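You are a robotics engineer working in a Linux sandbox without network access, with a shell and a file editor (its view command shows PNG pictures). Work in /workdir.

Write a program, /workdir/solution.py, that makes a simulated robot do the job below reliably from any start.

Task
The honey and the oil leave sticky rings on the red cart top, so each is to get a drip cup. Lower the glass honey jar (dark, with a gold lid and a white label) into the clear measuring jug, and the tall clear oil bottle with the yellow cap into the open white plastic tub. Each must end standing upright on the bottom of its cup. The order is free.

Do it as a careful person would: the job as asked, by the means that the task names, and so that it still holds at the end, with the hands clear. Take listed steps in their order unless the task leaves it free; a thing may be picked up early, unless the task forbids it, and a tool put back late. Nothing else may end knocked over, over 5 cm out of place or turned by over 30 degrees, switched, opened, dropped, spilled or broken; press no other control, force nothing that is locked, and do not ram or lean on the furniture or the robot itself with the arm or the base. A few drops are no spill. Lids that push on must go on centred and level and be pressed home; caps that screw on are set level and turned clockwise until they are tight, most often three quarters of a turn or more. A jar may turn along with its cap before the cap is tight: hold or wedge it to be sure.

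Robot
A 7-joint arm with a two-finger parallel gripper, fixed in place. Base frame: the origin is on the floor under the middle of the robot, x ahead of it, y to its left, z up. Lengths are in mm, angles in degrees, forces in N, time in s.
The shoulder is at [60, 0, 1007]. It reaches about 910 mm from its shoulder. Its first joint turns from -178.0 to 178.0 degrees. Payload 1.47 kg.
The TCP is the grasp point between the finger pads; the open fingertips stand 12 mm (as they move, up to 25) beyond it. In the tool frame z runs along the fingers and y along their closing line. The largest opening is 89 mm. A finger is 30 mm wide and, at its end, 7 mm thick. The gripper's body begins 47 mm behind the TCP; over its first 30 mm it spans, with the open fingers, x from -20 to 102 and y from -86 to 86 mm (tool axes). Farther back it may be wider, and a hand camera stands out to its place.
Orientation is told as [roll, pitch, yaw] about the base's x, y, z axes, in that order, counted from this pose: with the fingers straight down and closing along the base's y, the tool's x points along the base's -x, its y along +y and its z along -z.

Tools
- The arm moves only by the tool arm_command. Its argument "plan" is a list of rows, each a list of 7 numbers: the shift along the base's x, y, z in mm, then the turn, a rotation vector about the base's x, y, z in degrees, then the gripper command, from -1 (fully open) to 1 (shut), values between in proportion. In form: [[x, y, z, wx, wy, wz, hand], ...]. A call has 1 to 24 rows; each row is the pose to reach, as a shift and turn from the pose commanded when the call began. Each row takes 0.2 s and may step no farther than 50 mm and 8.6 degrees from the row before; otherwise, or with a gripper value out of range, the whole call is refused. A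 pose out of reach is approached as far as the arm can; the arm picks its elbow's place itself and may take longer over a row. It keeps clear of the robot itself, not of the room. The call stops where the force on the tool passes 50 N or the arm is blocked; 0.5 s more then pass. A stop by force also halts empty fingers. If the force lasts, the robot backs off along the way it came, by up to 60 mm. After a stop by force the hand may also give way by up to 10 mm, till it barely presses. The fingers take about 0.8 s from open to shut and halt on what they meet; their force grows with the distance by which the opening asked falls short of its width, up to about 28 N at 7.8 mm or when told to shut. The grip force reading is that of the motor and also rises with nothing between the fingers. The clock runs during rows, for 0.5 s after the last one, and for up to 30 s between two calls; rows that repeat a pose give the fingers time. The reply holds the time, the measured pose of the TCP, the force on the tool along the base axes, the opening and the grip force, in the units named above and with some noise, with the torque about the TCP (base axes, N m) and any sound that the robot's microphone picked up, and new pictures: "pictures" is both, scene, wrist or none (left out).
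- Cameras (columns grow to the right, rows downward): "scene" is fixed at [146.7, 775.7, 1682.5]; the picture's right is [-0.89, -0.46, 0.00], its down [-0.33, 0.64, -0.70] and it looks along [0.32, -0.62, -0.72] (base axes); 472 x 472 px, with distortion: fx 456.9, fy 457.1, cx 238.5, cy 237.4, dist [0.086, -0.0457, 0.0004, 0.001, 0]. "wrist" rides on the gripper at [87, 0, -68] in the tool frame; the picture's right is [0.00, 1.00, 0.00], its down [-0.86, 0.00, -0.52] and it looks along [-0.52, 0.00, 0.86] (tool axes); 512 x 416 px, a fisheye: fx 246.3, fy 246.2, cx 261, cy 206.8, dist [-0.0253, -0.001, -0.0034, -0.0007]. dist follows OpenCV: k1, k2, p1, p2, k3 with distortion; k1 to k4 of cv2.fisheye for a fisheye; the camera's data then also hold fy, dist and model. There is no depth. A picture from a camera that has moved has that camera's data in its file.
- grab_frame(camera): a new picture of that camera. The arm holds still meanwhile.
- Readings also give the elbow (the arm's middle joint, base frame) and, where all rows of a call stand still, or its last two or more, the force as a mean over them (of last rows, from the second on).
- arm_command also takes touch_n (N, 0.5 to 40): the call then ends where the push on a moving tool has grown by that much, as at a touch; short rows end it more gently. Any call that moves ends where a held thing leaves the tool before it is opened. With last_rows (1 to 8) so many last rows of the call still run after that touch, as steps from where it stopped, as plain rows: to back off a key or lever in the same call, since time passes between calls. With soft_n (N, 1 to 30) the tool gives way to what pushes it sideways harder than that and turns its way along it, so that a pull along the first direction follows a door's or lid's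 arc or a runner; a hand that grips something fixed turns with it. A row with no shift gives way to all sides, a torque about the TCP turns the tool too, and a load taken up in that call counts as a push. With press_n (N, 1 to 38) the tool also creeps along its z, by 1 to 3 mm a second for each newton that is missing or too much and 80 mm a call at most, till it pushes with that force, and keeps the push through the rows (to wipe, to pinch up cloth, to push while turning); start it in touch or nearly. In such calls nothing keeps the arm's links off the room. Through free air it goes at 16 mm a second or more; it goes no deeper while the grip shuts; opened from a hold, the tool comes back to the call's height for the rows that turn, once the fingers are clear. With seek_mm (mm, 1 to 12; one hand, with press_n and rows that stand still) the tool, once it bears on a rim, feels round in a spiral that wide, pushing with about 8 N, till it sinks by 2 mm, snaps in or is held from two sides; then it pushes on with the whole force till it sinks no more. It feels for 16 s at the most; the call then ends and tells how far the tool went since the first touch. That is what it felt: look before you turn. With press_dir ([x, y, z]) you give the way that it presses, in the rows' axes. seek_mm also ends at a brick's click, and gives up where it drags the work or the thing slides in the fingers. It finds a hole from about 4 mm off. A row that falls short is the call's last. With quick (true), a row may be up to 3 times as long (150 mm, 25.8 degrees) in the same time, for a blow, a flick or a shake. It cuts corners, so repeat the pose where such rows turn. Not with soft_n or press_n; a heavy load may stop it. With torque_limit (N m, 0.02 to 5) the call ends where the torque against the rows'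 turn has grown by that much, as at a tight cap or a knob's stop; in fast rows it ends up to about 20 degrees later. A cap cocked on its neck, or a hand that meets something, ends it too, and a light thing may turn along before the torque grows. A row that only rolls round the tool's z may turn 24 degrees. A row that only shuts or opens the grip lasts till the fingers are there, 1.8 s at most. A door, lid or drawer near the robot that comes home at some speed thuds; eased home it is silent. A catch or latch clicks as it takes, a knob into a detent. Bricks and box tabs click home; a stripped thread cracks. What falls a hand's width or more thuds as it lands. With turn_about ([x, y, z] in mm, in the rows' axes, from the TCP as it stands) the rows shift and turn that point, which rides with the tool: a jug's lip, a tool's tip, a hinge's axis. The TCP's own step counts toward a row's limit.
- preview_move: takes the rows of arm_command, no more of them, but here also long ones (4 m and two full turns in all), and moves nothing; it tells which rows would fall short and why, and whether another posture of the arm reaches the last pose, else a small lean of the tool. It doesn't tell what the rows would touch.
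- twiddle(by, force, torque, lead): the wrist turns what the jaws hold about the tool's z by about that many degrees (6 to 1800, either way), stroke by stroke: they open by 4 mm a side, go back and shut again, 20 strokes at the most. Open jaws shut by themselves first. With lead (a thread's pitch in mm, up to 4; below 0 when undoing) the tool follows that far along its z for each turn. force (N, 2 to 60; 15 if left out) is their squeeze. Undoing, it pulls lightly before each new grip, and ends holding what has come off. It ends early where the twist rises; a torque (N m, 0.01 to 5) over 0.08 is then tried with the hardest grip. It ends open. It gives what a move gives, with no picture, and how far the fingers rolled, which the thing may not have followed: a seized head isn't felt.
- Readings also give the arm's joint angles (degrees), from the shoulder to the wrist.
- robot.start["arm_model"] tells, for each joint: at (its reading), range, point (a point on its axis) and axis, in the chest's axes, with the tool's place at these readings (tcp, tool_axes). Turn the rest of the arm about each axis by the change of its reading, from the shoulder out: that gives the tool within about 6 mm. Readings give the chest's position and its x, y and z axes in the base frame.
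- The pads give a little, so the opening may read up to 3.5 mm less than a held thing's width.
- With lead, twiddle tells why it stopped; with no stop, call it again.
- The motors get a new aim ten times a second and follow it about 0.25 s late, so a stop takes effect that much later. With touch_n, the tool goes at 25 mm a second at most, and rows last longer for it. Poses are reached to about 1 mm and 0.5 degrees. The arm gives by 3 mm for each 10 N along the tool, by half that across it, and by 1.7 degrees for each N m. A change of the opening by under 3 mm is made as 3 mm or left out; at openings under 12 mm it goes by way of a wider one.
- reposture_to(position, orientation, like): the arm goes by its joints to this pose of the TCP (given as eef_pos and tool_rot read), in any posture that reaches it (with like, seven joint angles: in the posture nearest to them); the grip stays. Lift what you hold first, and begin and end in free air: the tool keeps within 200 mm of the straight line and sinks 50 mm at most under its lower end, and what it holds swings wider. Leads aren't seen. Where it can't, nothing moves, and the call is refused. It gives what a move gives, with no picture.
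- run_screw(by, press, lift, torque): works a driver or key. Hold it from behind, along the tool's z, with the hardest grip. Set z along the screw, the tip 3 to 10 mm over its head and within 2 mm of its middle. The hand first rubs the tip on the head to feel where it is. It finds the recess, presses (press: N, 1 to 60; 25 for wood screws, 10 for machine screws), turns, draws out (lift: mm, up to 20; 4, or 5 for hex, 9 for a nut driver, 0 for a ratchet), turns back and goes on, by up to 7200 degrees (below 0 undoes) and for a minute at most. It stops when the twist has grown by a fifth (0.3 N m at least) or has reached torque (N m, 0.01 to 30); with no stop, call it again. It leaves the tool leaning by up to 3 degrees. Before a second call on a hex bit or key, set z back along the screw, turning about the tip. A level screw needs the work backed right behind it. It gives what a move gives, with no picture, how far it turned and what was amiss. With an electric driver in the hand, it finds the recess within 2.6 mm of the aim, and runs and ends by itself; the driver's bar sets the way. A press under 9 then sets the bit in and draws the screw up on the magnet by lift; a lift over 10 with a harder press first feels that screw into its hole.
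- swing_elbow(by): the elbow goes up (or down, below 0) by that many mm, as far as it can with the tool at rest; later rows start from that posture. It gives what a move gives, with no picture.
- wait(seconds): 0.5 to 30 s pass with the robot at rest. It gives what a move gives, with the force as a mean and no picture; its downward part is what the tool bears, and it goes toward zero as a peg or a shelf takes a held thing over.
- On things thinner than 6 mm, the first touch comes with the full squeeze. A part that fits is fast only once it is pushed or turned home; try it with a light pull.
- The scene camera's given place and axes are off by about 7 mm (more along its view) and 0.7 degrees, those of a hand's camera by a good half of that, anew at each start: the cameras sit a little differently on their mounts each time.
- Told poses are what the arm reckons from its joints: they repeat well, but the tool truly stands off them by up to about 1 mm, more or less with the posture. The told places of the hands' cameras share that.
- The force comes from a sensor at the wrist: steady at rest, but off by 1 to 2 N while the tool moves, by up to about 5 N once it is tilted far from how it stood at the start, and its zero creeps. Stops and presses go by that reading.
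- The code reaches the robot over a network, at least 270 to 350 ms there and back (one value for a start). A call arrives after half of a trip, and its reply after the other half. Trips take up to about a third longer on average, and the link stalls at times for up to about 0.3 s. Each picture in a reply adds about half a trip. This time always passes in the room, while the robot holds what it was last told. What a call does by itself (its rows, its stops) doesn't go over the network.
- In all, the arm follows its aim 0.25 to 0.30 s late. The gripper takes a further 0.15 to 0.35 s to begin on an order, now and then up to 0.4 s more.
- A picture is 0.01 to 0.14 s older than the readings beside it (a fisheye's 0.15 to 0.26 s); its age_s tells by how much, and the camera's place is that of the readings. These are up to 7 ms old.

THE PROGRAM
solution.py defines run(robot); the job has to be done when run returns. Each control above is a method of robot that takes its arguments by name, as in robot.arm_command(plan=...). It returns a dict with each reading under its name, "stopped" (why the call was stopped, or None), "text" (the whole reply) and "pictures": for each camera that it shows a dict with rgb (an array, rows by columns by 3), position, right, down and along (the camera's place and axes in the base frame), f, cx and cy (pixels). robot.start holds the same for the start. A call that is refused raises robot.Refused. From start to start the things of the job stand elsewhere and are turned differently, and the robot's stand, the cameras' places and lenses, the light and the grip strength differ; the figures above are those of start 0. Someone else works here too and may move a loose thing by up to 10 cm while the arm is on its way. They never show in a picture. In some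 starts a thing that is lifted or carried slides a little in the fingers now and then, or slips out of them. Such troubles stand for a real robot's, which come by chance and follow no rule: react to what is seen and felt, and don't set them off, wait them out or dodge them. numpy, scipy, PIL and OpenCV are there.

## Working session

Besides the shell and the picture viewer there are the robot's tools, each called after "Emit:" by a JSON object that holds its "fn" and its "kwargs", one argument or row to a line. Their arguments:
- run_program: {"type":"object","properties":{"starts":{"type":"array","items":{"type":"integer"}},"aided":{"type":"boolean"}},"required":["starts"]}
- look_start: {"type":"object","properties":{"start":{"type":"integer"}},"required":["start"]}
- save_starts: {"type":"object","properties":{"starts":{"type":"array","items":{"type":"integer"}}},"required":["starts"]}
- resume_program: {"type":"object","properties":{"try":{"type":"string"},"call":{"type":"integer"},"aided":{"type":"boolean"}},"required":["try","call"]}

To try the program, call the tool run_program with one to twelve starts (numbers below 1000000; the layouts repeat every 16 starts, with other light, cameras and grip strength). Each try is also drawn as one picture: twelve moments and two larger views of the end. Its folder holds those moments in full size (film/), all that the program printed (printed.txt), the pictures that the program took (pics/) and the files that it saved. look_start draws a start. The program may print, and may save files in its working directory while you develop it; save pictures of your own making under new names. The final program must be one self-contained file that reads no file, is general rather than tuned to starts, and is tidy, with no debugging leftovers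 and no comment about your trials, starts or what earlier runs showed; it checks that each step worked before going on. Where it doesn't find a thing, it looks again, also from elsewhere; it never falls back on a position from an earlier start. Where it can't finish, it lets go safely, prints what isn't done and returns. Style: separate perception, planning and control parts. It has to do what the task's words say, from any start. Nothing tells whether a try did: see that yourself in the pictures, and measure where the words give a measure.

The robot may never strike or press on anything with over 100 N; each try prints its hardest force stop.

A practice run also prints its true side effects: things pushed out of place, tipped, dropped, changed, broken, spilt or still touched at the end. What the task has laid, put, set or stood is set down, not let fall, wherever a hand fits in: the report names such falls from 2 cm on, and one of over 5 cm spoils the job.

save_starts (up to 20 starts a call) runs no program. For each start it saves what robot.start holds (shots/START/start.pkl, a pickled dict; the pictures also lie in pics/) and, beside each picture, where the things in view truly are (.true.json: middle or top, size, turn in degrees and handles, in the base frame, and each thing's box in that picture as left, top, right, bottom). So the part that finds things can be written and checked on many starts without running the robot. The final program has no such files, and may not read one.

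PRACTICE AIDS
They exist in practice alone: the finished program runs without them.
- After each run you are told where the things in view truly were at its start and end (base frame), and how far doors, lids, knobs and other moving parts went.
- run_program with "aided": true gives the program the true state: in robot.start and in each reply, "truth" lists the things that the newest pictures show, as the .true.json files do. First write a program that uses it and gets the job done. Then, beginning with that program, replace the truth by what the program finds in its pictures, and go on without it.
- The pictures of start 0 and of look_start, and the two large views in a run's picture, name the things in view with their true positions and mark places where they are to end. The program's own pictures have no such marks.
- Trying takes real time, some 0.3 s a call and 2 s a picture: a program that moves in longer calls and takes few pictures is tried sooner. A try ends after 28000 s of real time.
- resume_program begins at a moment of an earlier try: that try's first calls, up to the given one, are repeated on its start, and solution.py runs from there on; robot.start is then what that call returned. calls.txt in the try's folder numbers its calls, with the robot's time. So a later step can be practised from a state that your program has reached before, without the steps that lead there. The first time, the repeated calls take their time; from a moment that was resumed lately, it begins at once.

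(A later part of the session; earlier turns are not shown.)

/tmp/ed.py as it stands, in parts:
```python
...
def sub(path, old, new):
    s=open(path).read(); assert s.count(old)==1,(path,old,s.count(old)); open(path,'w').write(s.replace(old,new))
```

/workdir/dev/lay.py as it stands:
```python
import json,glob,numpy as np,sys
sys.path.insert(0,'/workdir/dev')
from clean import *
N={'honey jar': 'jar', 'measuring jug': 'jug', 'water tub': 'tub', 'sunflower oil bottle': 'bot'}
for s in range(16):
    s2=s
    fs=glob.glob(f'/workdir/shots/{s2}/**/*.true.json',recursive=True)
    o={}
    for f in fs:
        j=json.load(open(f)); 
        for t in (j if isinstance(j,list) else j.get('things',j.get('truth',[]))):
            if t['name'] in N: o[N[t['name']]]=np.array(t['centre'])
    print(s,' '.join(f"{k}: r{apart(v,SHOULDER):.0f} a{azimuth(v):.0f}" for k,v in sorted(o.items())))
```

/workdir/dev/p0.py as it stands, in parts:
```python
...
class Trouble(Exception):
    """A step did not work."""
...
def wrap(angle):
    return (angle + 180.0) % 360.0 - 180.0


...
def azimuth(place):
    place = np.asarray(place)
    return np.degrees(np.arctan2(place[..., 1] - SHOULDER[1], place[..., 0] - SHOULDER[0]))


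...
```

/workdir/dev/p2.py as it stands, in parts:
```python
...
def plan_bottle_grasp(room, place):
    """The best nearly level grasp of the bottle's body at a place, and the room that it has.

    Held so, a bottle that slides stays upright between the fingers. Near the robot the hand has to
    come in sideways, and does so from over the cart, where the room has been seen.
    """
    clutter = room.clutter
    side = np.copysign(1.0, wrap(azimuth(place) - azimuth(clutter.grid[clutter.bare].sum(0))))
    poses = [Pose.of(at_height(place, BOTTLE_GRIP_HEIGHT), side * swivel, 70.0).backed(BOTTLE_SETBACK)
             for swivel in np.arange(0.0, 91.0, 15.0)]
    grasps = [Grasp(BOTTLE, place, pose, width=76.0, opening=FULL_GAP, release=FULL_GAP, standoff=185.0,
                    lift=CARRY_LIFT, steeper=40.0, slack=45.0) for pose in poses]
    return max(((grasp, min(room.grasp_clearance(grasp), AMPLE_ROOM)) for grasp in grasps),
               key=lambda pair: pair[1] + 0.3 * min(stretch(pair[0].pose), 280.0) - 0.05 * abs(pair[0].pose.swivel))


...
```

```bash
cd /workdir; cat dev/p3.py
```

```text
# ======================================================================================
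# Control
# ======================================================================================

class Arm:
    """Moves and readings. A move that does not end as asked raises Trouble."""
    ROW_TIME, MOST_ROWS, MOST_SAG = 0.2, 24, 25.0

    def __init__(self, robot):
        self.robot, self.reading, self.grip = robot, robot.start, -1.0

    @property
    def pose(self):
        axes = Rotation.from_euler('xyz', self.reading['tool_rot'], degrees=True).as_matrix() @ FINGERS_DOWN
        return Pose(np.array(self.reading['eef_pos'], float), axes)

    @property
    def gap(self):
        return self.reading['finger_gap']

    def picture(self, camera):
        return self.robot.grab_frame(camera=camera)['pictures'][camera]

    def send(self, rows, **options):
        try:
            self.reading = self.robot.arm_command(plan=[[*map(float, row), self.grip] for row in rows], **options)
        except self.robot.Refused as refusal:
            raise Trouble(f'a move was refused: {refusal}') from refusal
        return self.reading['stopped']

    def follow(self, poses, **options):
        """Go through these poses, a row each, as far as the arm can; tells whether a touch ended the move."""
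        for first in range(0, len(poses), self.MOST_ROWS):
            start, part = self.pose, poses[first:first + self.MOST_ROWS]
            stop = self.send([[*(pose.at - start.at), *start.turn_to(pose)] for pose in part], **options)
            if stop and 'as much as was asked' in stop:
                return True
            if stop:
                raise Trouble(f'the arm {stop}')
            if not self.is_at(part[-1]):
                break
        return False

    def is_at(self, goal):
        return np.linalg.norm(self.pose.at - goal.at) < 5.0 and np.linalg.norm(self.pose.turn_to(goal)) < 3.0

    def move_toward(self, goal, speed=140.0, curved=False):
        """A move through free air that starts and ends gently, and leaves the elbow up."""
        start = self.pose
        coarse = [between(start, goal, share, curved) for share in np.linspace(0.0, 1.0, 9)]
        length = sum(np.linalg.norm(b.at - a.at) for a, b in zip(coarse, coarse[1:]))
        swing = sum(np.linalg.norm(a.turn_to(b)) for a, b in zip(coarse, coarse[1:]))
        count = int(max(length / (speed * self.ROW_TIME), swing / 5.0)) + 2
        shares = 0.5 - 0.5 * np.cos(np.pi * np.arange(1, count + 1) / count)
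        self.follow([between(start, goal, share, curved) for share in shares])
        sag = elbow_sag(np.array(self.reading['elbow']), self.pose)
        if sag > self.MOST_SAG:
            self.raise_elbow(sag)

    def move(self, goal, speed=140.0):
        for _ in range(2):
            self.move_toward(goal, speed)
            if self.is_at(goal):
                return
        raise Trouble('the arm fell short of its goal')

    def raise_elbow(self, by):
        try:
            self.reading = self.robot.swing_elbow(by=float(by))
        except self.robot.Refused as refusal:
            print(f'The elbow stays where it is: {refusal}')

    def feel(self, goal, force, step=5.0):
        """Go straight and slowly toward a goal; tells whether a touch ended the move."""
        for _ in range(2):
            start = self.pose
            count = int(np.linalg.norm(goal.at - start.at) / step) + 1
            if self.follow([between(start, goal, (k + 1) / count) for k in range(count)], touch_n=force):
                return True
            if self.is_at(goal):
                return False
        raise Trouble('the arm fell short of its goal')

    def creep(self, goal):
        """Go straight and slowly to a goal where nothing should be in the way."""
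        if self.feel(goal, 5.0):
            raise Trouble('the hand met something on its way')

    def set_fingers(self, gap):
        self.grip = 1.0 - 2.0 * gap / FULL_GAP
        self.send([[0.0] * 6] * 3)

    def rest(self, seconds):
        self.reading = self.robot.wait(seconds=seconds)

    def upward_force(self):
        self.rest(0.5)
        return self.reading['ft_force'][2]

    def unfold(self):
        """From any start, come to a posture with the elbow up and the camera facing outward."""
        start = self.pose
        home, roll = rest_pose(start), -self.reading['joint angles'][6]
        poses = [Pose(start.at + share * (home.at - start.at), start.axes) for share in np.linspace(0.1, 1.0, 10)]
        poses += [Pose(home.at, start.axes @ turn('z', share * roll))
                  for share in np.linspace(0.0, 1.0, int(abs(roll) / 8.0) + 2)[1:]]
        self.follow(poses)
        self.move(home)
        orientation = Rotation.from_matrix(home.axes @ FINGERS_DOWN).as_euler('xyz', degrees=True)
        try:
            self.reading = self.robot.reposture_to(position=home.at.tolist(), orientation=orientation.tolist(),
                                                   like=[float(azimuth(home.at)), -35.0, 0.0, 100.0, 0.0, 100.0, 0.0])
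        except self.robot.Refused:
            self.raise_elbow(150.0)


class Job:
    """Looks, plans, moves and checks, and starts a thing's transfer afresh when a step fails."""
    MOST_STEPS = 12

    def __init__(self, robot):
        self.arm, self.scene = Arm(robot), Scene()
        self.start_views = [View(picture) for picture in robot.start['pictures'].values()]
        self.grasp = None       # the grasp under way, from the hand's approach until it is clear again
        self.gripping = False
        self.empty_force = 0.0

    # ---- looking ----

    def look(self):
        pose = self.arm.pose
        return self.scene.add_view(self.arm.picture('wrist'), pose, self.arm.gap,
                                   self.grasp.held_points(pose) if self.gripping else None)

    def look_from(self, poses):
        """Take pictures from a line of poses, beginning at its nearer end."""
        if apart(poses[-1].at, self.arm.pose.at) < apart(poses[0].at, self.arm.pose.at):
            poses = poses[::-1]
        views = []
        for pose in poses:
            self.arm.move_toward(pose, curved=True)
            views.append(self.look())
        return views

    def survey(self, kinds):
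        """Search the whole cart for these things, and again from elsewhere for those not found."""
        views = []
        for outer in (False, True, False):
            azimuths = cart_azimuths(self.start_views + self.scene.views)
            views += self.look_from(survey_poses((-120.0, 120.0) if azimuths is None else azimuths, outer))
            kinds = [kind for kind in kinds if not self.scene.find(kind, views)]
            if not kinds:
                break

    def locate(self, kind):
        """Look at a thing from above; if it is no longer there, search near by and then everywhere."""
        scene = self.scene
        for _ in range(3):
            if scene.place(kind) is None:
                self.survey([kind])
            place = scene.place(kind)
            if place is None:
                break
            views = self.look_from(overhead_poses(kind, place))
            confirmed = [scene.confirm(kind, view) for view in views]
            if sum(confirmed) >= 2 and confirmed[-1]:
                return
            views = views[1:] + self.look_from(overhead_poses(kind, place, 50.0)[::2])
            if scene.find(kind, views, place, 170.0):
                return
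            scene.expect(kind, None)
        raise NotFound(f'the {kind.name} was not found')

    def still_there(self, kind):
        if not self.scene.confirm(kind, self.look()):
            raise Trouble(f'the {kind.name} is no longer where it was')
        return self.scene.place(kind)

    def sight_jug(self, over_jug):
        """With the jar in hand, make sure where the jug stands."""
        views = []
        for pose in jug_viewpoints(over_jug):
            self.arm.move_toward(pose, 90.0)
            self.check_hold()
            views.append(self.look())
            if self.scene.confirm(JUG, views[-1]):
                return
        if not self.scene.find(JUG, views, self.scene.place(JUG), 150.0):
            raise Trouble(f'the {JUG.name} is no longer where it was')

    def stands_in_cup(self, kind):
        """Whether the pictures show the thing upright on the bottom of its cup."""
        scene, cup = self.scene, CUP_OF[kind]
        place, top = scene.place(kind), CART_TOP + CUP_FLOOR + kind.height
        views = self.look_from(overhead_poses(kind, place, 130.0))
        thing = best_track(views, kind, top, place, 140.0, on_cart=False)
        scene.expect(kind, thing and thing.place())
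        if thing is None:
            return False
        if not any([scene.confirm(cup, view) for view in views]):
            self.locate(cup)
        middle = thing.crossing()
        return apart(scene.place(cup), middle) < cup.top_radius - kind.body_radius and abs(middle[2] - top) < 8.0

    # ---- handling ----

    def check_hold(self):
        if abs(self.arm.gap - self.grasp.width) > 4.5:
            raise Trouble(f'the {self.grasp.kind.name} is not in the fingers as it should be')

    def load(self):
        """The share of the gripped thing's weight that the hand bears."""
        return (self.empty_force - self.arm.upward_force()) / self.grasp.kind.weight

    def carry(self, goal, speed=90.0):
        self.arm.move(goal, speed)
        self.check_hold()

    def hoist(self, goal):
        """Lift the held thing slowly, and stop to check on it if it snags or slides."""
        kind = self.grasp.kind
        for _ in range(4):
            if not 0.5 < self.load() < 1.5:
                raise Trouble(f'the {kind.name} does not hang freely in the hand')
            disturbed = self.arm.feel(goal, 0.6 * kind.weight)
            self.check_hold()
            if not disturbed:
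                return
        raise Trouble(f'the {kind.name} does not come up smoothly')

    def pick(self, grasp):
        """Close in on a thing, looking again at each stage, and lift it."""
        arm, kind = self.arm, grasp.kind
        arm.move(grasp.above_entry)
        arm.set_fingers(grasp.opening)
        self.grasp = grasp
        if arm.pose.at[2] > grasp.entry.at[2] + 5.0:
            arm.creep(grasp.entry)
        for distance in (0.4 * grasp.standoff, 0.0):
            self.grasp = grasp = grasp.moved_to(self.still_there(kind))
            arm.creep(grasp.pose.backed(distance, grasp.steeper))
        if kind == JAR and apart(self.still_there(kind), grasp.place) > 7.0:    # the bottle's cap is out of sight by now
            raise Trouble(f'the {kind.name} is not between the fingers')
        self.empty_force = arm.upward_force()
        self.gripping = True
        arm.set_fingers(0.0)
        self.check_hold()
        arm.move_toward(grasp.pose.shifted(FETCH_LIFT * UP), 20.0)
        self.hoist(grasp.lifted)

    def lower(self):
        """Lower the held thing until it touches down; tells whether it came all the way down."""
        arm, grasp = self.arm, self.grasp
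        start, level = arm.pose, grasp.pose.at[2]
        landing = start.raised_to(level + CUP_FLOOR + grasp.slack + 10.0)
        if start.at[2] > landing.at[2] + 3.0 and arm.feel(landing, 3.0):
            return False
        if not arm.feel(start.raised_to(level - 6.0), 0.6 * grasp.kind.weight, step=1.2):
            raise Trouble(f'the {grasp.kind.name} found nothing to stand on')
        return True

    def let_go(self):
        """Open the fingers, and take the hand back the way it came and up into free air."""
        arm, grasp = self.arm, self.grasp
        if self.gripping:
            self.scene.expect(grasp.kind, arm.pose.to_base(grasp.foot)[:2])
            arm.set_fingers(grasp.release)
            self.gripping = False
        share = (grasp.entry.at[2] - arm.pose.at[2]) / (grasp.entry.at[2] - grasp.pose.at[2])
        if share > 0.05:
            arm.move(arm.pose.backed(share * grasp.standoff, grasp.steeper), 60.0)
        if arm.pose.at[2] < CLEAR_HEIGHT - 5.0:
            arm.move(arm.pose.raised_to(CLEAR_HEIGHT))
        arm.set_fingers(FULL_GAP)
        self.grasp = None

    def set_down(self, above):
        """Carry the held thing to this pose, and stand it on what is under it."""
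        self.carry(above)
        if not self.lower():
            self.carry(above)
            raise Trouble(f'the {self.grasp.kind.name} met something on its way down')
        self.let_go()

    def recover(self):
        """Once all has come to rest, put back what the hand still bears, or set it down, and get clear."""
        arm = self.arm
        for put_back in (True, True, False):
            try:
                grasp = self.grasp
                arm.rest(1.5)
                if self.gripping and self.load() > 0.5:
                    if put_back and grasp.lift == CARRY_LIFT and apart(arm.pose.at, grasp.pose.at) > 10.0:
                        arm.move(arm.pose.raised_to(max(arm.pose.at[2], grasp.lifted.at[2])), 60.0)
                        arm.move(grasp.lifted, 90.0)
                    self.lower()
                if grasp:
                    self.let_go()
                return
            except Trouble as trouble:
                print(f'While getting clear: {trouble}.')
        arm.set_fingers(self.grasp.release)
        raise Trouble('the hand could not get clear')

    # ---- the two transfers ----

    def room_round(self, kind):
        scene = self.scene
        places = {other: scene.place(other) for other in scene.current}
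        return Room(Clutter(scene.views[-24:]), places, scene.spout() if JUG in places else None, kind)

    def move_jar(self):
        """Put the jar into the jug or, if it can't be lifted where it stands, fetch it to an open spot."""
        scene, room = self.scene, self.room_round(JAR)
        jar, jug, spout = scene.place(JAR), scene.place(JUG), scene.spout()
        grasp, free = plan_lid_grasp(room, jar, jug, spout)
        if free < ENOUGH_ROOM:
            fetch, places, fetch_free = plan_fetch(room, jar, jug, spout)
            if fetch_free > max(free + 5.0, 0.0):
                self.pick(fetch)
                for place in places:
                    self.carry(self.grasp.pose_over(place, FETCH_LIFT), 60.0)
                self.set_down(self.arm.pose)
                return
        if free < 0.0:
            raise Trouble(f'there is no room to take the {JAR.name}')

        def over_jug():
            target, swivel = jug_target(scene.place(JUG), scene.spout())
            return self.grasp.pose_over(target, CARRY_LIFT, swivel)

        self.pick(grasp)
        self.sight_jug(over_jug())
        self.set_down(over_jug())

    def move_bottle(self):
        room = self.room_round(BOTTLE)
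        grasp, free = plan_bottle_grasp(room, self.scene.place(BOTTLE))
        in_tub, free_in_tub = plan_bottle_grasp(room, self.scene.place(TUB))
        if min(free, free_in_tub) < 0.0:
            raise Trouble(f'there is no room to take the {BOTTLE.name} to the {TUB.name}')
        self.pick(grasp)
        self.set_down(self.grasp.pose_over(in_tub.place, CARRY_LIFT, in_tub.pose.swivel))

    def advance(self, kind):
        """Take the next step toward having a thing in its cup; tells whether it stands there."""
        if self.scene.at_cup(kind):
            return self.stands_in_cup(kind)
        self.locate(kind)
        self.locate(CUP_OF[kind])
        if not self.scene.at_cup(kind):
            {JAR: self.move_jar, BOTTLE: self.move_bottle}[kind]()
        return False

    def stand_in_cup(self, kind):
        for _ in range(self.MOST_STEPS):
            try:
                if self.advance(kind):
                    return True
            except NotFound as trouble:
                print(f'Leaving the {kind.name}: {trouble}.')
                break
            except Trouble as trouble:
                print(f'Starting afresh with the {kind.name}: {trouble}.')
                self.recover()
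        return False

    def run(self):
        done = set()
        try:
            self.arm.unfold()
            self.survey([TUB, JUG, BOTTLE, JAR])
            for kind in CUP_OF:
                if self.stand_in_cup(kind):
                    done.add(kind)
            self.arm.move_toward(rest_pose(self.arm.pose), curved=True)
        except Trouble as trouble:
            print(f'Giving up: {trouble}.')
        for kind, cup in CUP_OF.items():
            print(f'The {kind.name} stands in the {cup.name}.' if kind in done else
                  f'Not done: the {kind.name} does not stand in the {cup.name}.')


def run(robot):
    Job(robot).run()
```

```bash
cd /workdir; cat dev/p1.py; cat dev/dbg.py; cat dev/sum.sh dev/build.sh
```

```text
# ======================================================================================
# Perception
# ======================================================================================

class View:
    """One picture, its colour layers and the camera that took it."""

    def __init__(self, picture, mount_error=None):
        self.lens = {key: picture[key] for key in ('f', 'fy', 'cx', 'cy', 'dist', 'model')}
        self.told_at = np.array(picture['position'], float)
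        self.told_axes = np.array([picture['right'], picture['down'], picture['along']], float).T
        self.mount_error = np.zeros(6) if mount_error is None else mount_error
        rgb = cv2.GaussianBlur(np.asarray(picture['rgb'], np.float32), (0, 0), 0.6)
        r, g, b = cv2.split(rgb)
        level = rgb.max(2) + 15.0
        self.red = (r - np.maximum(g, b)) / level
        self.yellow = (np.minimum(r, g) - b) / level
        self.gold = 0.5 * np.log(np.maximum(2.0 * g - 1.5 * b, 0.0) + 25.0)
        self.light = np.log(g + 20.0)
        self.bare_top = cv2.erode((self.red > 0.4).astype(np.float32), cv2.getStructuringElement(cv2.MORPH_ELLIPSE, (7, 7)))
        self.usable = np.ones(g.shape, np.float32)
        if self.lens['model'] == 'fisheye':
            rows, columns = np.indices(g.shape)
            self.usable[np.hypot(columns - self.lens['cx'], rows - self.lens['cy']) > 1.03 * self.lens['f']] = 0.0

    def camera(self, error=None):
        """The camera's place and axes, corrected by its mount's error: a shift and a turn."""
        error = self.mount_error if error is None else error
        twist = Rotation.from_rotvec(error[3:], degrees=True).as_matrix()
        return self.told_at + self.told_axes @ error[:3], self.told_axes @ twist

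    def pixels(self, points):
        at, axes = self.camera()
        x, y, z = np.moveaxis((np.asarray(points, float) - at) @ axes, -1, 0)
        k = self.lens['dist']
        if self.lens['model'] == 'fisheye':
            off_axis = np.hypot(x, y) + 1e-9
            angle = np.minimum(np.arctan2(off_axis, z), 1.5)
            scale = angle * np.polyval([k[3], k[2], k[1], k[0], 1.0], angle ** 2) / off_axis
        else:
            z = np.maximum(z, 1.0)
            scale = np.polyval([k[4], k[1], k[0], 1.0], np.minimum((x * x + y * y) / z ** 2, 1.0)) / z
        return np.stack([self.lens['f'] * scale * x + self.lens['cx'],
                         self.lens['fy'] * scale * y + self.lens['cy']], -1)

    def pixel_size(self, point):
        return np.linalg.norm(self.camera()[0] - point) / self.lens['f']

    def sample(self, points, *layers):
        """Whether the picture shows each of a table of points, and the layers' values there."""
        pixels = self.pixels(points).astype(np.float32)
        seen = cv2.remap(self.usable, pixels, None, cv2.INTER_LINEAR) > 0.99
        return (seen, *(cv2.remap(layer, pixels, None, cv2.INTER_LINEAR, borderMode=cv2.BORDER_REPLICATE)
                        for layer in layers))

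    def hide(self, points):
        """Ignore the part of the picture that the convex body of these points covers."""
        cv2.fillConvexPoly(self.usable, cv2.convexHull(np.round(self.pixels(points)).astype(np.int32)), 0.0)

    def hide_hand(self, pose, gap):
        finger = [(x * half, y, z) for x in np.linspace(-1.0, 1.0, 5)
                  for half, y, z in ((17, 0, 25), (17, 10, 25), (20, 0, -45), (22, 48, -45), (22, 26, -8))]
        for side in (-1, 1):
            self.hide(pose.to_base((np.array(finger) + [0, gap / 2, 0]) * [1, side, 1]))
        self.usable[int(0.87 * len(self.usable)):] = 0.0


def ring_kernel(inner, outer, step):
    """A ring's weights, which sum to 1, and the direction of each cell from its middle."""
    cells = square_grid((0.0, 0.0), np.ceil(outer / step) * step, step)
    distance = np.linalg.norm(cells, axis=-1)
    ring = ((distance >= inner) & (distance <= outer)).astype(np.float32)
    return ring / ring.sum(), np.arctan2(cells[..., 1], cells[..., 0]).astype(np.float32)


def correlate(layer, kernel):
    return cv2.filter2D(layer.astype(np.float32), -1, kernel, borderType=cv2.BORDER_CONSTANT)


def top_scores(view, kind, top, grid):
    """How much each cell looks like the middle of a yellow lid, or of a cup's rim."""
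    step = grid[1, 0, 0] - grid[0, 0, 0]
    seen, yellow, light = view.sample(at_height(grid, top), view.yellow, view.light)
    radius = kind.top_radius
    if kind.weight:
        yellow = np.clip((yellow - 0.08) / 0.15, 0.0, 1.0) * seen
        disc, _ = ring_kernel(0.0, 0.9 * radius, step)
        around, _ = ring_kernel(radius + 8.0, radius + 20.0, step)
        return correlate(yellow, disc) - correlate(yellow, around)
    dx, dy = np.gradient(light)
    slope = np.hypot(dx, dy) + 1e-6
    weight = ndimage.binary_erosion(seen) / (slope * (slope + 0.06))
    ring, direction = ring_kernel(radius - 5.0, radius + 2.0, step)
    score = (correlate(weight * (dx * dx - dy * dy), ring * np.cos(2 * direction))
             + correlate(weight * 2 * dx * dy, ring * np.sin(2 * direction)))
    return 1.5 * score / np.maximum(correlate(seen, ring), 0.6)


@dataclass(eq=False)
class Sighting:
    """The ray from a camera to the middle of a thing's top, in the camera's axes."""
    view: View
    ray: np.ndarray
    top: float
    quality: float
    doubt: float

    def line(self, error=None):
        at, axes = self.view.camera(error)
        return at, axes @ self.ray / np.linalg.norm(self.ray)

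    def place(self, error=None):
        at, along = self.line(error)
        return (at + along * (self.top - at[2]) / along[2])[:2]


def edge_slopes(view, kind, outline, top, centre, angles, radii):
    """How much the top's colour falls off outward per pixel, by angle and radius.

    On the camera's side the outline is the lower edge of the top's skirt.
    """
    layer, skirt = outline
    outward = unit(angles)
    toward_camera = outward[:, :2] @ (view.camera()[0][:2] - centre) > kind.top_radius
    levels = top - np.where(toward_camera, skirt, 0.0)
    points = at_height(centre, 0.0) + radii[:, None] * outward[:, None] + levels[:, None, None] * UP
    seen, values = view.sample(points, getattr(view, layer))
    cells_per_pixel = view.pixel_size(at_height(centre, top)) / (radii[1] - radii[0])
    slopes = -ndimage.gaussian_filter1d(values, 0.6 * cells_per_pixel, axis=1, order=1, mode='nearest')
    return slopes * cells_per_pixel * seen, seen[:, len(radii) // 2]


def colour_fits(view, kind, top, centre):
    inner = 0.0 if kind.weight else 0.5 * kind.top_radius
    seen, red, yellow = view.sample(level_rings(centre, top, inner, 0.85 * kind.top_radius), view.red, view.yellow)
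    return (seen.any() and kind.yellowness[0] < np.median(yellow[seen]) < kind.yellowness[1]
            and red[seen].mean() < 0.38)


def fit_outline(view, kind, outline, top, guess):
    angles = np.arange(0.0, 360.0, 4.0)
    design = np.column_stack([unit(angles)[:, :2], np.ones(len(angles))])
    centre = np.array(guess[:2], float)
    pixel = view.pixel_size(at_height(centre, top))
    tolerance = 0.4 + 0.4 * pixel
    for span in np.array([4.0, 2.5, 2.5]) + 2.0 * pixel:
        offsets = np.linspace(-span, span, 61)
        slopes, seen = edge_slopes(view, kind, outline, top, centre, angles, kind.top_radius + offsets)
        edge = offsets[slopes.argmax(1)]
        found = seen & (slopes.max(1) > 0.02) & (np.abs(edge) < 0.9 * span)
        if found.mean() < 0.35:
            return None
        fit = np.zeros(3)
        for scale in (4.0, 2.0, 1.5, 1.0, 1.0):
            weights = found / (1.0 + ((edge - design @ fit) / (scale * tolerance)) ** 2)
            fit = np.linalg.lstsq(design * weights[:, None], edge * weights, rcond=None)[0]
        centre += fit[:2]
    on_circle = np.mean(found & (np.abs(edge - design @ fit) < 1.5 * tolerance))
    quality = on_circle / max(seen.mean(), 0.7)
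    if quality < 0.48 or abs(fit[2]) > 3.0 or not colour_fits(view, kind, top, centre):
        return None
    at, axes = view.camera()
    ray = at_height(centre, top) - at
    slant = np.linalg.norm(ray) / abs(ray[2])
    return Sighting(view, ray @ axes, top, quality, (0.3 + 0.25 * pixel * slant ** 2) / on_circle ** 1.5)


def fit_top(view, kind, top, guess):
    """Fit the outline of a thing's top near a guess; None if the view shows no such outline."""
    fits = (fit_outline(view, kind, outline, top, guess) for outline in kind.outlines)
    return max(filter(None, fits), key=lambda sighting: sighting.quality, default=None)


def sight(view, kind, top, around, reach):
    """Everything within reach of a place that looks, in this view, like the top of this kind."""
    grid = square_grid(around, reach + kind.top_radius + 20.0, 3.0)
    score = top_scores(view, kind, top, grid) * (apart(grid, around) <= reach)
    peaks = (score > 0.3) & (score == ndimage.maximum_filter(score, 9))
    sightings = []
    for guess in grid[peaks][np.argsort(-score[peaks])[:12]]:
        sighting = fit_top(view, kind, top, guess)
        if sighting and all(apart(sighting.place(), other.place()) > 10.0 for other in sightings):
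            sightings.append(sighting)
    return sightings


def stands_on_cart(sighting, kind):
    foot = level_rings(sighting.place(), CART_TOP, kind.body_radius, kind.body_radius + 60.0)
    seen, red = sighting.view.sample(foot, sighting.view.red)
    return np.sum(seen & (red > 0.3)) > 0.15 * seen.sum()


class Track:
    """The sightings of one thing at one place."""

    def __init__(self, sightings):
        self.sightings = list(sightings)

    def place(self, error=None):
        return np.average([s.place(error) for s in self.sightings], axis=0,
                          weights=[s.doubt ** -2 for s in self.sightings])

    def misfits(self, error):
        place = self.place(error)
        return np.concatenate([(s.place(error) - place) / s.doubt for s in self.sightings])

    def crossing(self):
        """The point nearest to all rays, which owes nothing to the height that the top should have."""
        lines = [(at, (np.eye(3) - np.outer(along, along)) / s.doubt ** 2)
                 for s in self.sightings for at, along in [s.line()]]
        return np.linalg.lstsq(sum(across for _, across in lines), sum(across @ at for at, across in lines),
                               rcond=None)[0]


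def best_track(views, kind, top, around, reach, on_cart=True):
    """The place at which the views best agree to see this kind; None if no two do."""
    sightings = [s for view in views for s in sight(view, kind, top, around, reach)
                 if not on_cart or stands_on_cart(s, kind)]
    best, best_support = None, 0.09
    for seed in sightings:
        track = Track(s for s in sightings if apart(s.place(), seed.place()) < 6.0 + min(s.doubt + seed.doubt, 10.0))
        outline = level_rings(track.place(), top, 0.0, kind.top_radius)
        witnesses = sum(view.sample(outline)[0].mean() > 0.9 for view in views)
        support = (sum(s.quality ** 2 * np.exp(-0.1 * s.doubt) for s in track.sightings)
                   / (max(witnesses, len(track.sightings)) + 2.0))
        if len(track.sightings) >= 2 and support > best_support:
            best, best_support = track, support
    return best


def spout_direction(track):
    """The direction in which the jug's rim bulges out to its spout."""
    angles = np.arange(0.0, 360.0, 2.0)
    offsets = np.arange(-4.0, 20.0, 0.5)
    beside = np.arange(-SPOUT_HALF_ANGLE, SPOUT_HALF_ANGLE + 1.0, 2.0)
    bulge = np.searchsorted(offsets, SPOUT_LENGTH * np.cos(np.radians(90.0 * beside / SPOUT_HALF_ANGLE)) ** 2 - 0.25)
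    rows = (np.arange(len(angles))[:, None] + (beside / 2).astype(int)) % len(angles)
    score = np.zeros(len(angles))
    for s in track.sightings:
        slopes, _ = edge_slopes(s.view, JUG, JUG.outlines[0], s.top, s.place(), angles, JUG.top_radius + offsets)
        edges = ndimage.maximum_filter1d(np.clip(slopes, 0.0, 0.15), 3, axis=1)
        score += (edges[rows, bulge] - edges[rows, bulge[0]]).mean(1) / s.doubt
    return angles[score.argmax()]


def cart_azimuths(views):
    """The range of azimuths in which these views show the red top within the arm's reach."""
    grid = square_grid(SHOULDER, 800.0, 10.0)
    red = np.any([seen & (bare > 0.9) for view in views
                  for seen, bare in [view.sample(at_height(grid, CART_TOP), view.bare_top)]], axis=0)
    red = ndimage.binary_opening(red, iterations=2) & (apart(grid, SHOULDER) < 760.0)
    return np.percentile(azimuth(grid[red]), [2.0, 99.0]) if red.sum() > 100 else None


class Clutter:
    """The room over the cart that no picture shows to be empty.

    A ray that ends on the red top has passed through air. What no such ray crosses counts as
    solid up to the height of the cooking gear, and so does all that lies under its low parts.
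    """
    STEP, LOW, GEAR_TOP = 10.0, 1015.0, 1085.0

    def __init__(self, views):
        self.grid = square_grid(SHOULDER, 1000.0, self.STEP)
        self.levels = np.arange(CART_TOP + 15.0, 1200.0, self.STEP)
        votes = sum(self.red_behind(view, CART_TOP)[1] for view in views)
        sure = ndimage.binary_opening(votes >= 2, iterations=2)
        self.bare = ndimage.binary_closing((votes >= 1) & ndimage.binary_dilation(sure, iterations=5))
        cart = np.zeros(self.bare.shape, np.uint8)
        if self.bare.any():
            cv2.fillConvexPoly(cart, cv2.convexHull(cv2.findNonZero(self.bare.astype(np.uint8))), 1)
        self.inland = cv2.erode(cart, np.ones((5, 5)))
        covered = ~ndimage.binary_dilation(self.bare, iterations=3)
        self.solid = np.zeros((*cart.shape, len(self.levels)), bool)
        for k, z in enumerate(self.levels[self.levels <= self.GEAR_TOP]):
            blocked, empty = np.any([self.red_behind(view, z, self.inland) for view in views], axis=0)
            self.solid[..., k] = (cart > 0) & ~empty & (blocked | covered)
        low = self.levels <= self.LOW
        self.solid[..., low] = np.logical_or.accumulate(self.solid[..., low][..., ::-1], axis=-1)[..., ::-1]

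    def red_behind(self, view, z, cart=None):
        """The cells at this height whose rays should end on the cart, and those that end on red."""
        seen, bare = view.sample(at_height(self.grid, z), view.bare_top)
        red = seen & (bare > 0.9)
        if cart is not None:
            at, _ = view.camera()
            ends = at[:2] + (self.grid - at[:2]) * (at[2] - CART_TOP) / max(at[2] - z, 1.0)
            cells = ((ends - self.grid[0, 0]) / self.STEP)[..., ::-1].astype(np.float32)
            seen &= cv2.remap(cart, cells, None, cv2.INTER_NEAREST) > 0
        return seen, red


class Scene:
    """Where the things stand. All sightings together also calibrate the hand camera's mount."""
    MOUNT_DOUBT = np.array([3.0, 3.0, 4.0, 0.35, 0.35, 0.35])

    def __init__(self):
        self.mount_error = np.zeros(6)
        self.views, self.tracks = [], []
        self.current = {}       # the track of each thing that has been seen where it now stands
        self.expected = {}      # where the hand has left the things not seen since

    def place(self, kind):
        return self.current[kind].place() if kind in self.current else self.expected.get(kind)

    def expect(self, kind, place):
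        """Drop what was seen of a thing: it should now be at this place, or anywhere if that is None."""
        self.current.pop(kind, None)
        self.expected[kind] = place

    def at_cup(self, kind):
        place, cup = self.place(kind), self.place(CUP_OF[kind])
        return place is not None and cup is not None and apart(place, cup) < CUP_OF[kind].top_radius

    def spout(self):
        return spout_direction(self.current[JUG])

    def add_view(self, picture, pose, gap, held_points=None):
        view = View(picture, self.mount_error)
        view.hide_hand(pose, gap)
        if held_points is not None:
            view.hide(held_points)
        self.views.append(view)
        return view

    def calibrate(self):
        def misfits(error):
            return np.concatenate([error / self.MOUNT_DOUBT] + [track.misfits(error) for track in self.tracks])
        self.mount_error[:] = optimize.least_squares(misfits, self.mount_error, loss='soft_l1', max_nfev=12).x

    def adopt(self, kind, track):
        self.current[kind] = track
        self.tracks.append(track)
        self.calibrate()

    def find(self, kind, views, around=SHOULDER, reach=880.0):
        """Look for a thing on the cart afresh."""
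        track = best_track(views, kind, CART_TOP + kind.height, around, reach)
        if track:
            self.adopt(kind, track)
        return track is not None

    def confirm(self, kind, view):
        """Whether the view shows the thing about where it was; if so, its place is refined."""
        if kind not in self.current:
            return False
        track = self.current[kind]
        top, place = track.sightings[0].top, track.place()
        sightings = [s for s in (fit_top(view, kind, top, place), *sight(view, kind, top, place, 12.0)) if s]
        if not sightings:
            return False
        sighting = min(sightings, key=lambda s: s.doubt)
        track.sightings.append(sighting)
        self.calibrate()
        if apart(sighting.place(), track.place()) > 2.0 + 2.0 * sighting.doubt:
            self.adopt(kind, Track([track.sightings.pop()]))
        return True



# ---- development harness (not part of the final program) ----
import pickle as _pickle, functools as _ft, traceback as _tb
_LOG = []; _TR = {}; _OUT = open('trace.txt', 'w')
_NAMES = {'honey jar': 'jar', 'measuring jug': 'jug', 'water tub': 'tub', 'sunflower oil bottle': 'bot'}
def _say(*a):
    print(*a, file=_OUT, flush=True)
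class _Proxy:
    def __init__(s, robot):
        s._r = robot; s.start = robot.start; s.Refused = robot.Refused; s.n = 0; s._note('start', {}, robot.start)
    def _note(s, name, kw, r):
        _LOG.append((name, kw, r))
        for t in r.get('truth', []) or []:
            if t['name'] in _NAMES:
                n = _NAMES[t['name']]; v = [*t['centre'], t['yaw']]
                if n not in _TR or np.abs(np.subtract(v, _TR[n])).max() > 1.5: _say('      TRUTH', n, v, t.get('size'))
                _TR[n] = v
        if 'eef_pos' in r:
            _say(f"   #{s.n} {name} n={len(kw.get('plan', []))} t={r['t']} p={r['eef_pos']} F={r['ft_force']} gap={r['finger_gap']} q={[round(x) for x in r['joint angles']]} ez={r['elbow'][2]:.0f} {(r['stopped'] or '')[:70]}")
        else: _say(f"   #{s.n} {name} {kw}")
    def __getattr__(s, name):
        def call(**kw):
            s.n += 1
            r = getattr(s._r, name)(**kw); s._note(name, kw, r); return r
        return call
def _short(x):
    if isinstance(x, Kind): return x.name
    if isinstance(x, Grasp): return f'Grasp({np.round(x.place,1)} sw={x.pose.swivel:.0f} lean={x.pose.lean:.0f})'
    if isinstance(x, Pose): return f'Pose({np.round(x.at,1)} sw={x.swivel:.0f} lean={x.lean:.0f})'
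    if isinstance(x, Track): return f'Track({np.round(x.place(),1)} n={len(x.sightings)} z={x.crossing()[2]:.1f} q={[round(float(s.quality),2) for s in x.sightings]})'
    if isinstance(x, (tuple, list)): return '(' + ' '.join(map(_short, x[:4])) + ')'
    if isinstance(x, (np.ndarray, float)): return str(np.round(x, 1))
    if isinstance(x, (bool, np.bool_, type(None), str, int)): return str(x)
    return ''
def _trace(f, pre=False, extra=None):
    @_ft.wraps(f)
    def g(*a, **k):
        if pre: _say('>>', f.__name__, *map(_short, a))
        r = f(*a, **k)
        _say('<<', f.__name__, *([] if pre else map(_short, a)), '->', _short(r), extra(*a) if extra else '')
        return r
    return g
for _n in ('survey', 'locate', 'pick', 'lower', 'let_go', 'recover', 'sight_jug', 'stands_in_cup'):
    setattr(Job, _n, _trace(getattr(Job, _n), True))
Scene.confirm = _trace(Scene.confirm, extra=lambda s, k, v: '' if k not in s.current else f'{np.round(s.place(k),1)} last {np.round(s.current[k].sightings[-1].place(),1)} q={s.current[k].sightings[-1].quality:.2f} d={s.current[k].sightings[-1].doubt:.2f} n={len(s.current[k].sightings)}')
best_track = _trace(best_track); plan_bottle_grasp = _trace(plan_bottle_grasp)
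_plg = plan_lid_grasp; _pf = plan_fetch
def plan_fetch(*a):
    global plan_lid_grasp
    keep = plan_lid_grasp; plan_lid_grasp = _plg
    try: r = _pf(*a)
    finally: plan_lid_grasp = keep
    _say('<< plan_fetch', _short(r)); return r
plan_lid_grasp = _trace(_plg)
_print = print
def print(*a, **k):
    _print(*a, **k)
    if 'file' not in k: _print('PRINT', *a, file=_OUT, flush=True)
_run = run
def run(robot):
    try: _run(_Proxy(robot))
    except Exception:
        _say(_tb.format_exc()); raise
    finally: _pickle.dump(_LOG, open('calls.pkl', 'wb'))
#!/bin/bash
# short summary of traces: dev/sum.sh 013
for d in /workdir/runs/$1_start*; do echo "== $(basename $d) calls=$(grep -c '^   #' $d/trace.txt) swings=$(grep -c swing_elbow $d/trace.txt) minez=$(grep -o 'ez=[0-9]*' $d/trace.txt | cut -d= -f2 | sort -n | head -1) $(grep -o ' t=[0-9.]*' $d/trace.txt | tail -1)"
grep -E "PRINT|plan_fetch|plan_lid|plan_bot|Traceback|confirm.*(jug|tub).*False|best_track.*None" $d/trace.txt | grep -v "stands in the" | cut -c1-150 | head -${2:-14}; done
#!/bin/bash
cd /workdir/dev
cat p0.py p1.py p2.py p3.py > clean.py
if [ "$1" = final ]; then cp clean.py ../solution.py; else cat clean.py dbg.py > ../solution.py; fi
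python -m py_compile ../solution.py && wc -l ../solution.py
```

```bash
cd /workdir; cat /tmp/ed.py; python - <<'E'
import sys; sys.path.insert(0,'/tmp')
from ed import sub
sub('dev/p2.py', """    clutter = room.clutter
    side = np.copysign(1.0, wrap(azimuth(place) - azimuth(clutter.grid[clutter.bare].sum(0))))
""", """    side = np.copysign(1.0, wrap(azimuth(place) - azimuth(room.clutter.middle)))
""")
sub('dev/p1.py', """        cart = np.zeros(self.bare.shape, np.uint8)
        if self.bare.any():
            cv2.fillConvexPoly(cart, cv2.convexHull(cv2.findNonZero(self.bare.astype(np.uint8))), 1)
""", """        if not self.bare.any():
            raise Trouble('the cart top is not in the pictures')
        self.middle = self.grid[self.bare].mean(0)
        cart = np.zeros(self.bare.shape, np.uint8)
        cv2.fillConvexPoly(cart, cv2.convexHull(cv2.findNonZero(self.bare.astype(np.uint8))), 1)
""")
E
dev/build.sh; python dev/lay.py 2>/dev/null | head -20
```

```text
import re
def sub(path, old, new):
    s=open(path).read(); assert s.count(old)==1,(path,old,s.count(old)); open(path,'w').write(s.replace(old,new))
1211 ../solution.py
0 bot: r714 a56 jar: r539 a5 jug: r361 a17 tub: r503 a47
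1 bot: r620 a62 jar: r457 a1 jug: r320 a15 tub: r426 a56
2 bot: r603 a55 jar: r496 a-15 jug: r382 a16 tub: r296 a63
3 bot: r629 a53 jar: r640 a-5 jug: r413 a25 tub: r407 a55
4 bot: r571 a52 jar: r697 a-6 jug: r343 a30 tub: r401 a60
5 bot: r569 a59 jar: r492 a0 jug: r321 a22 tub: r333 a61
6 bot: r647 a54 jar: r522 a10 jug: r395 a26 tub: r366 a52
7 bot: r671 a55 jar: r491 a-6 jug: r449 a27 tub: r487 a53
8 bot: r559 a55 jar: r562 a-16 jug: r427 a15 tub: r373 a57
9 bot: r497 a54 jar: r539 a-16 jug: r369 a24 tub: r295 a58
10 bot: r713 a54 jar: r609 a-15 jug: r427 a21 tub: r503 a55
11 bot: r575 a2 jar: r737 a-63 jug: r342 a-36 tub: r277 a-2
12 bot: r618 a53 jar: r534 a-7 jug: r369 a33 tub: r399 a63
13 bot: r641 a54 jar: r486 a-7 jug: r387 a15 tub: r403 a50
14 bot: r654 a60 jar: r640 a-8 jug: r335 a27 tub: r352 a63
15 bot: r565 a54 jar: r512 a3 jug: r351 a25 tub: r408 a58
```

Emit:
{"fn": "run_program", "kwargs": {
  "starts": [146,9,27,122],
  "aided": true
}}

```text
start 146: the program ran to its end; ended at 278 s after 136 calls; force stops 0; side effects: none; picture: runs/022_start146/film.png
truly, at the start (base frame, mm): honey jar middle [539.0, -127.0, 908.0], turned -61.0 degrees; measuring jug middle [428.0, 104.0, 932.0], turned 71.0 degrees; sunflower oil bottle middle [409.0, 492.0, 993.0], turned 164.0 degrees; water tub middle [194.0, 264.0, 910.0], turned -20.0 degrees; yellow oil cap middle [409.0, 492.0, 1122.0], turned 164.0 degrees
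truly, at the end (base frame, mm): measuring jug middle [428.0, 103.0, 932.0], turned 71.0 degrees; sunflower oil bottle middle [190.0, 267.0, 997.0], turned -117.0 degrees; water tub middle [194.0, 264.0, 910.0], turned -20.0 degrees; yellow oil cap middle [190.0, 267.0, 1125.0], turned -117.0 degrees
truly, parts that move: thermostat dial turns from 0 (shut) to 240 (open) degrees: 0 at the start, 0 to 0 on the way, 0 at the end; griddle power switch turns from -14 (shut) to 14 (open) degrees: -14 at the start, -14 to -14 on the way, -14 at the end
Starting afresh with the oil bottle: the oil bottle does not hang freely in the hand.
The honey jar stands in the measuring jug.
The oil bottle stands in the white tub.

start 9: the program ran to its end; ended at 210 s after 102 calls; force stops 0; side effects: none; picture: runs/022_start9/film.png
truly, at the start (base frame, mm): honey jar middle [578.0, -148.0, 908.0], turned 56.0 degrees; measuring jug middle [398.0, 149.0, 932.0], turned 67.0 degrees; sunflower oil bottle middle [354.0, 401.0, 993.0], turned -120.0 degrees; water tub middle [216.0, 250.0, 910.0], turned 110.0 degrees; yellow oil cap middle [354.0, 401.0, 1122.0], turned -120.0 degrees; ladle middle [694.0, 102.0, 1046.0], turned -95.0 degrees
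truly, at the end (base frame, mm): honey jar middle [390.0, 131.0, 912.0], turned 93.0 degrees; measuring jug middle [398.0, 149.0, 932.0], turned 67.0 degrees; sunflower oil bottle middle [215.0, 250.0, 997.0], turned -64.0 degrees; water tub middle [215.0, 250.0, 910.0], turned 110.0 degrees; yellow oil cap middle [215.0, 250.0, 1125.0], turned -64.0 degrees
truly, parts that move: thermostat dial turns from 0 (shut) to 240 (open) degrees: 0 at the start, 0 to 0 on the way, 0 at the end; griddle power switch turns from -14 (shut) to 14 (open) degrees: -14 at the start, -14 to -14 on the way, -14 at the end
The honey jar stands in the measuring jug.
The oil bottle stands in the white tub.

start 27: the program ran to its end; ended at 456 s after 235 calls; force stops 0; side effects: none; picture: runs/022_start27/film.png
truly, at the start (base frame, mm): honey jar middle [400.0, -654.0, 908.0], turned -126.0 degrees; measuring jug middle [337.0, -200.0, 932.0], turned 11.0 degrees; sunflower oil bottle middle [634.0, 25.0, 993.0], turned -149.0 degrees; water tub middle [337.0, -9.0, 910.0], turned -100.0 degrees; lid middle [400.0, -654.0, 952.0], turned -126.0 degrees; ladle middle [563.0, -470.0, 1046.0], turned -140.0 degrees; thermostat dial middle [507.0, -485.0, 933.0], turned to 0.0 degrees (shut 0.0, open 240.0)
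truly, at the end (base frame, mm): measuring jug middle [337.0, -200.0, 932.0], turned 11.0 degrees; sunflower oil bottle middle [336.0, -10.0, 997.0], turned -93.0 degrees; water tub middle [337.0, -9.0, 910.0], turned -100.0 degrees; yellow oil cap middle [336.0, -10.0, 1125.0], turned -93.0 degrees
truly, parts that move: thermostat dial turns from 0 (shut) to 240 (open) degrees: 0 at the start, 0 to 0 on the way, 0 at the end; griddle power switch turns from -14 (shut) to 14 (open) degrees: -14 at the start, -14 to -14 on the way, -14 at the end; right cart cupboard door turns from 0 (shut) to 108 (open) degrees: 0 at the start, 0 to 0 on the way, 0 at the end
Starting afresh with the honey jar: there is no room to take the honey jar.
Starting afresh with the honey jar: the honey jar does not hang freely in the hand.
Starting afresh with the oil bottle: there is no room to take the oil bottle to the white tub.
Starting afresh with the oil bottle: there is no room to take the oil bottle to the white tub.
Starting afresh with the oil bottle: there is no room to take the oil bottle to the white tub.
The honey jar stands in the measuring jug.
The oil bottle stands in the white tub.

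start 122: the program ran to its end; ended at 585 s after 346 calls; force stops 0; side effects: honey/cap on the floor; honey broken; spilled 217 ml or g; honey/cap was pushed out of place; something was spilt; picture: runs/022_start122/film.png
truly, at the start (base frame, mm): honey jar middle [648.0, -158.0, 908.0], turned 149.0 degrees; measuring jug middle [458.0, 155.0, 932.0], turned 57.0 degrees; sunflower oil bottle middle [481.0, 575.0, 993.0], turned -164.0 degrees; water tub middle [348.0, 412.0, 910.0], turned -106.0 degrees; yellow oil cap middle [481.0, 575.0, 1122.0], turned -164.0 degrees
truly, at the end (base frame, mm): honey jar middle [16704.0, -5416.0, -59959.0], turned 143.0 degrees; measuring jug middle [458.0, 155.0, 932.0], turned 57.0 degrees; sunflower oil bottle middle [349.0, 415.0, 997.0], turned -124.0 degrees; water tub middle [348.0, 413.0, 910.0], turned -106.0 degrees; yellow oil cap middle [349.0, 415.0, 1125.0], turned -124.0 degrees
truly, parts that move: griddle power switch turns from -14 (shut) to 14 (open) degrees: -14 at the start, -14 to -14 on the way, -14 at the end; thermostat dial turns from 0 (shut) to 240 (open) degrees: 0 at the start, 0 to 0 on the way, 0 at the end
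Starting afresh with the honey jar: the honey jar does not hang freely in the hand.
Leaving the honey jar: the honey jar was not found.
Starting afresh with the oil bottle: there is no room to take the oil bottle to the white tub.
Starting afresh with the oil bottle: there is no room to take the oil bottle to the white tub.
Starting afresh with the oil bottle: there is no room to take the oil bottle to the white tub.
Starting afresh with the oil bottle: there is no room to take the oil bottle to the white tub.
Starting afresh with the oil bottle: there is no room to take the oil bottle to the white tub.
Starting afresh with the oil bottle: there is no room to take the oil bottle to the white tub.
Starting afresh with the oil bottle: there is no room to take the oil bottle to the white tub.
Starting afresh with the oil bottle: there is no room to take the oil bottle to the white tub.
Starting afresh with the oil bottle: the oil bottle does not hang freely in the hand.
Not done: the honey jar does not stand in the measuring jug.
The oil bottle stands in the white tub.
```

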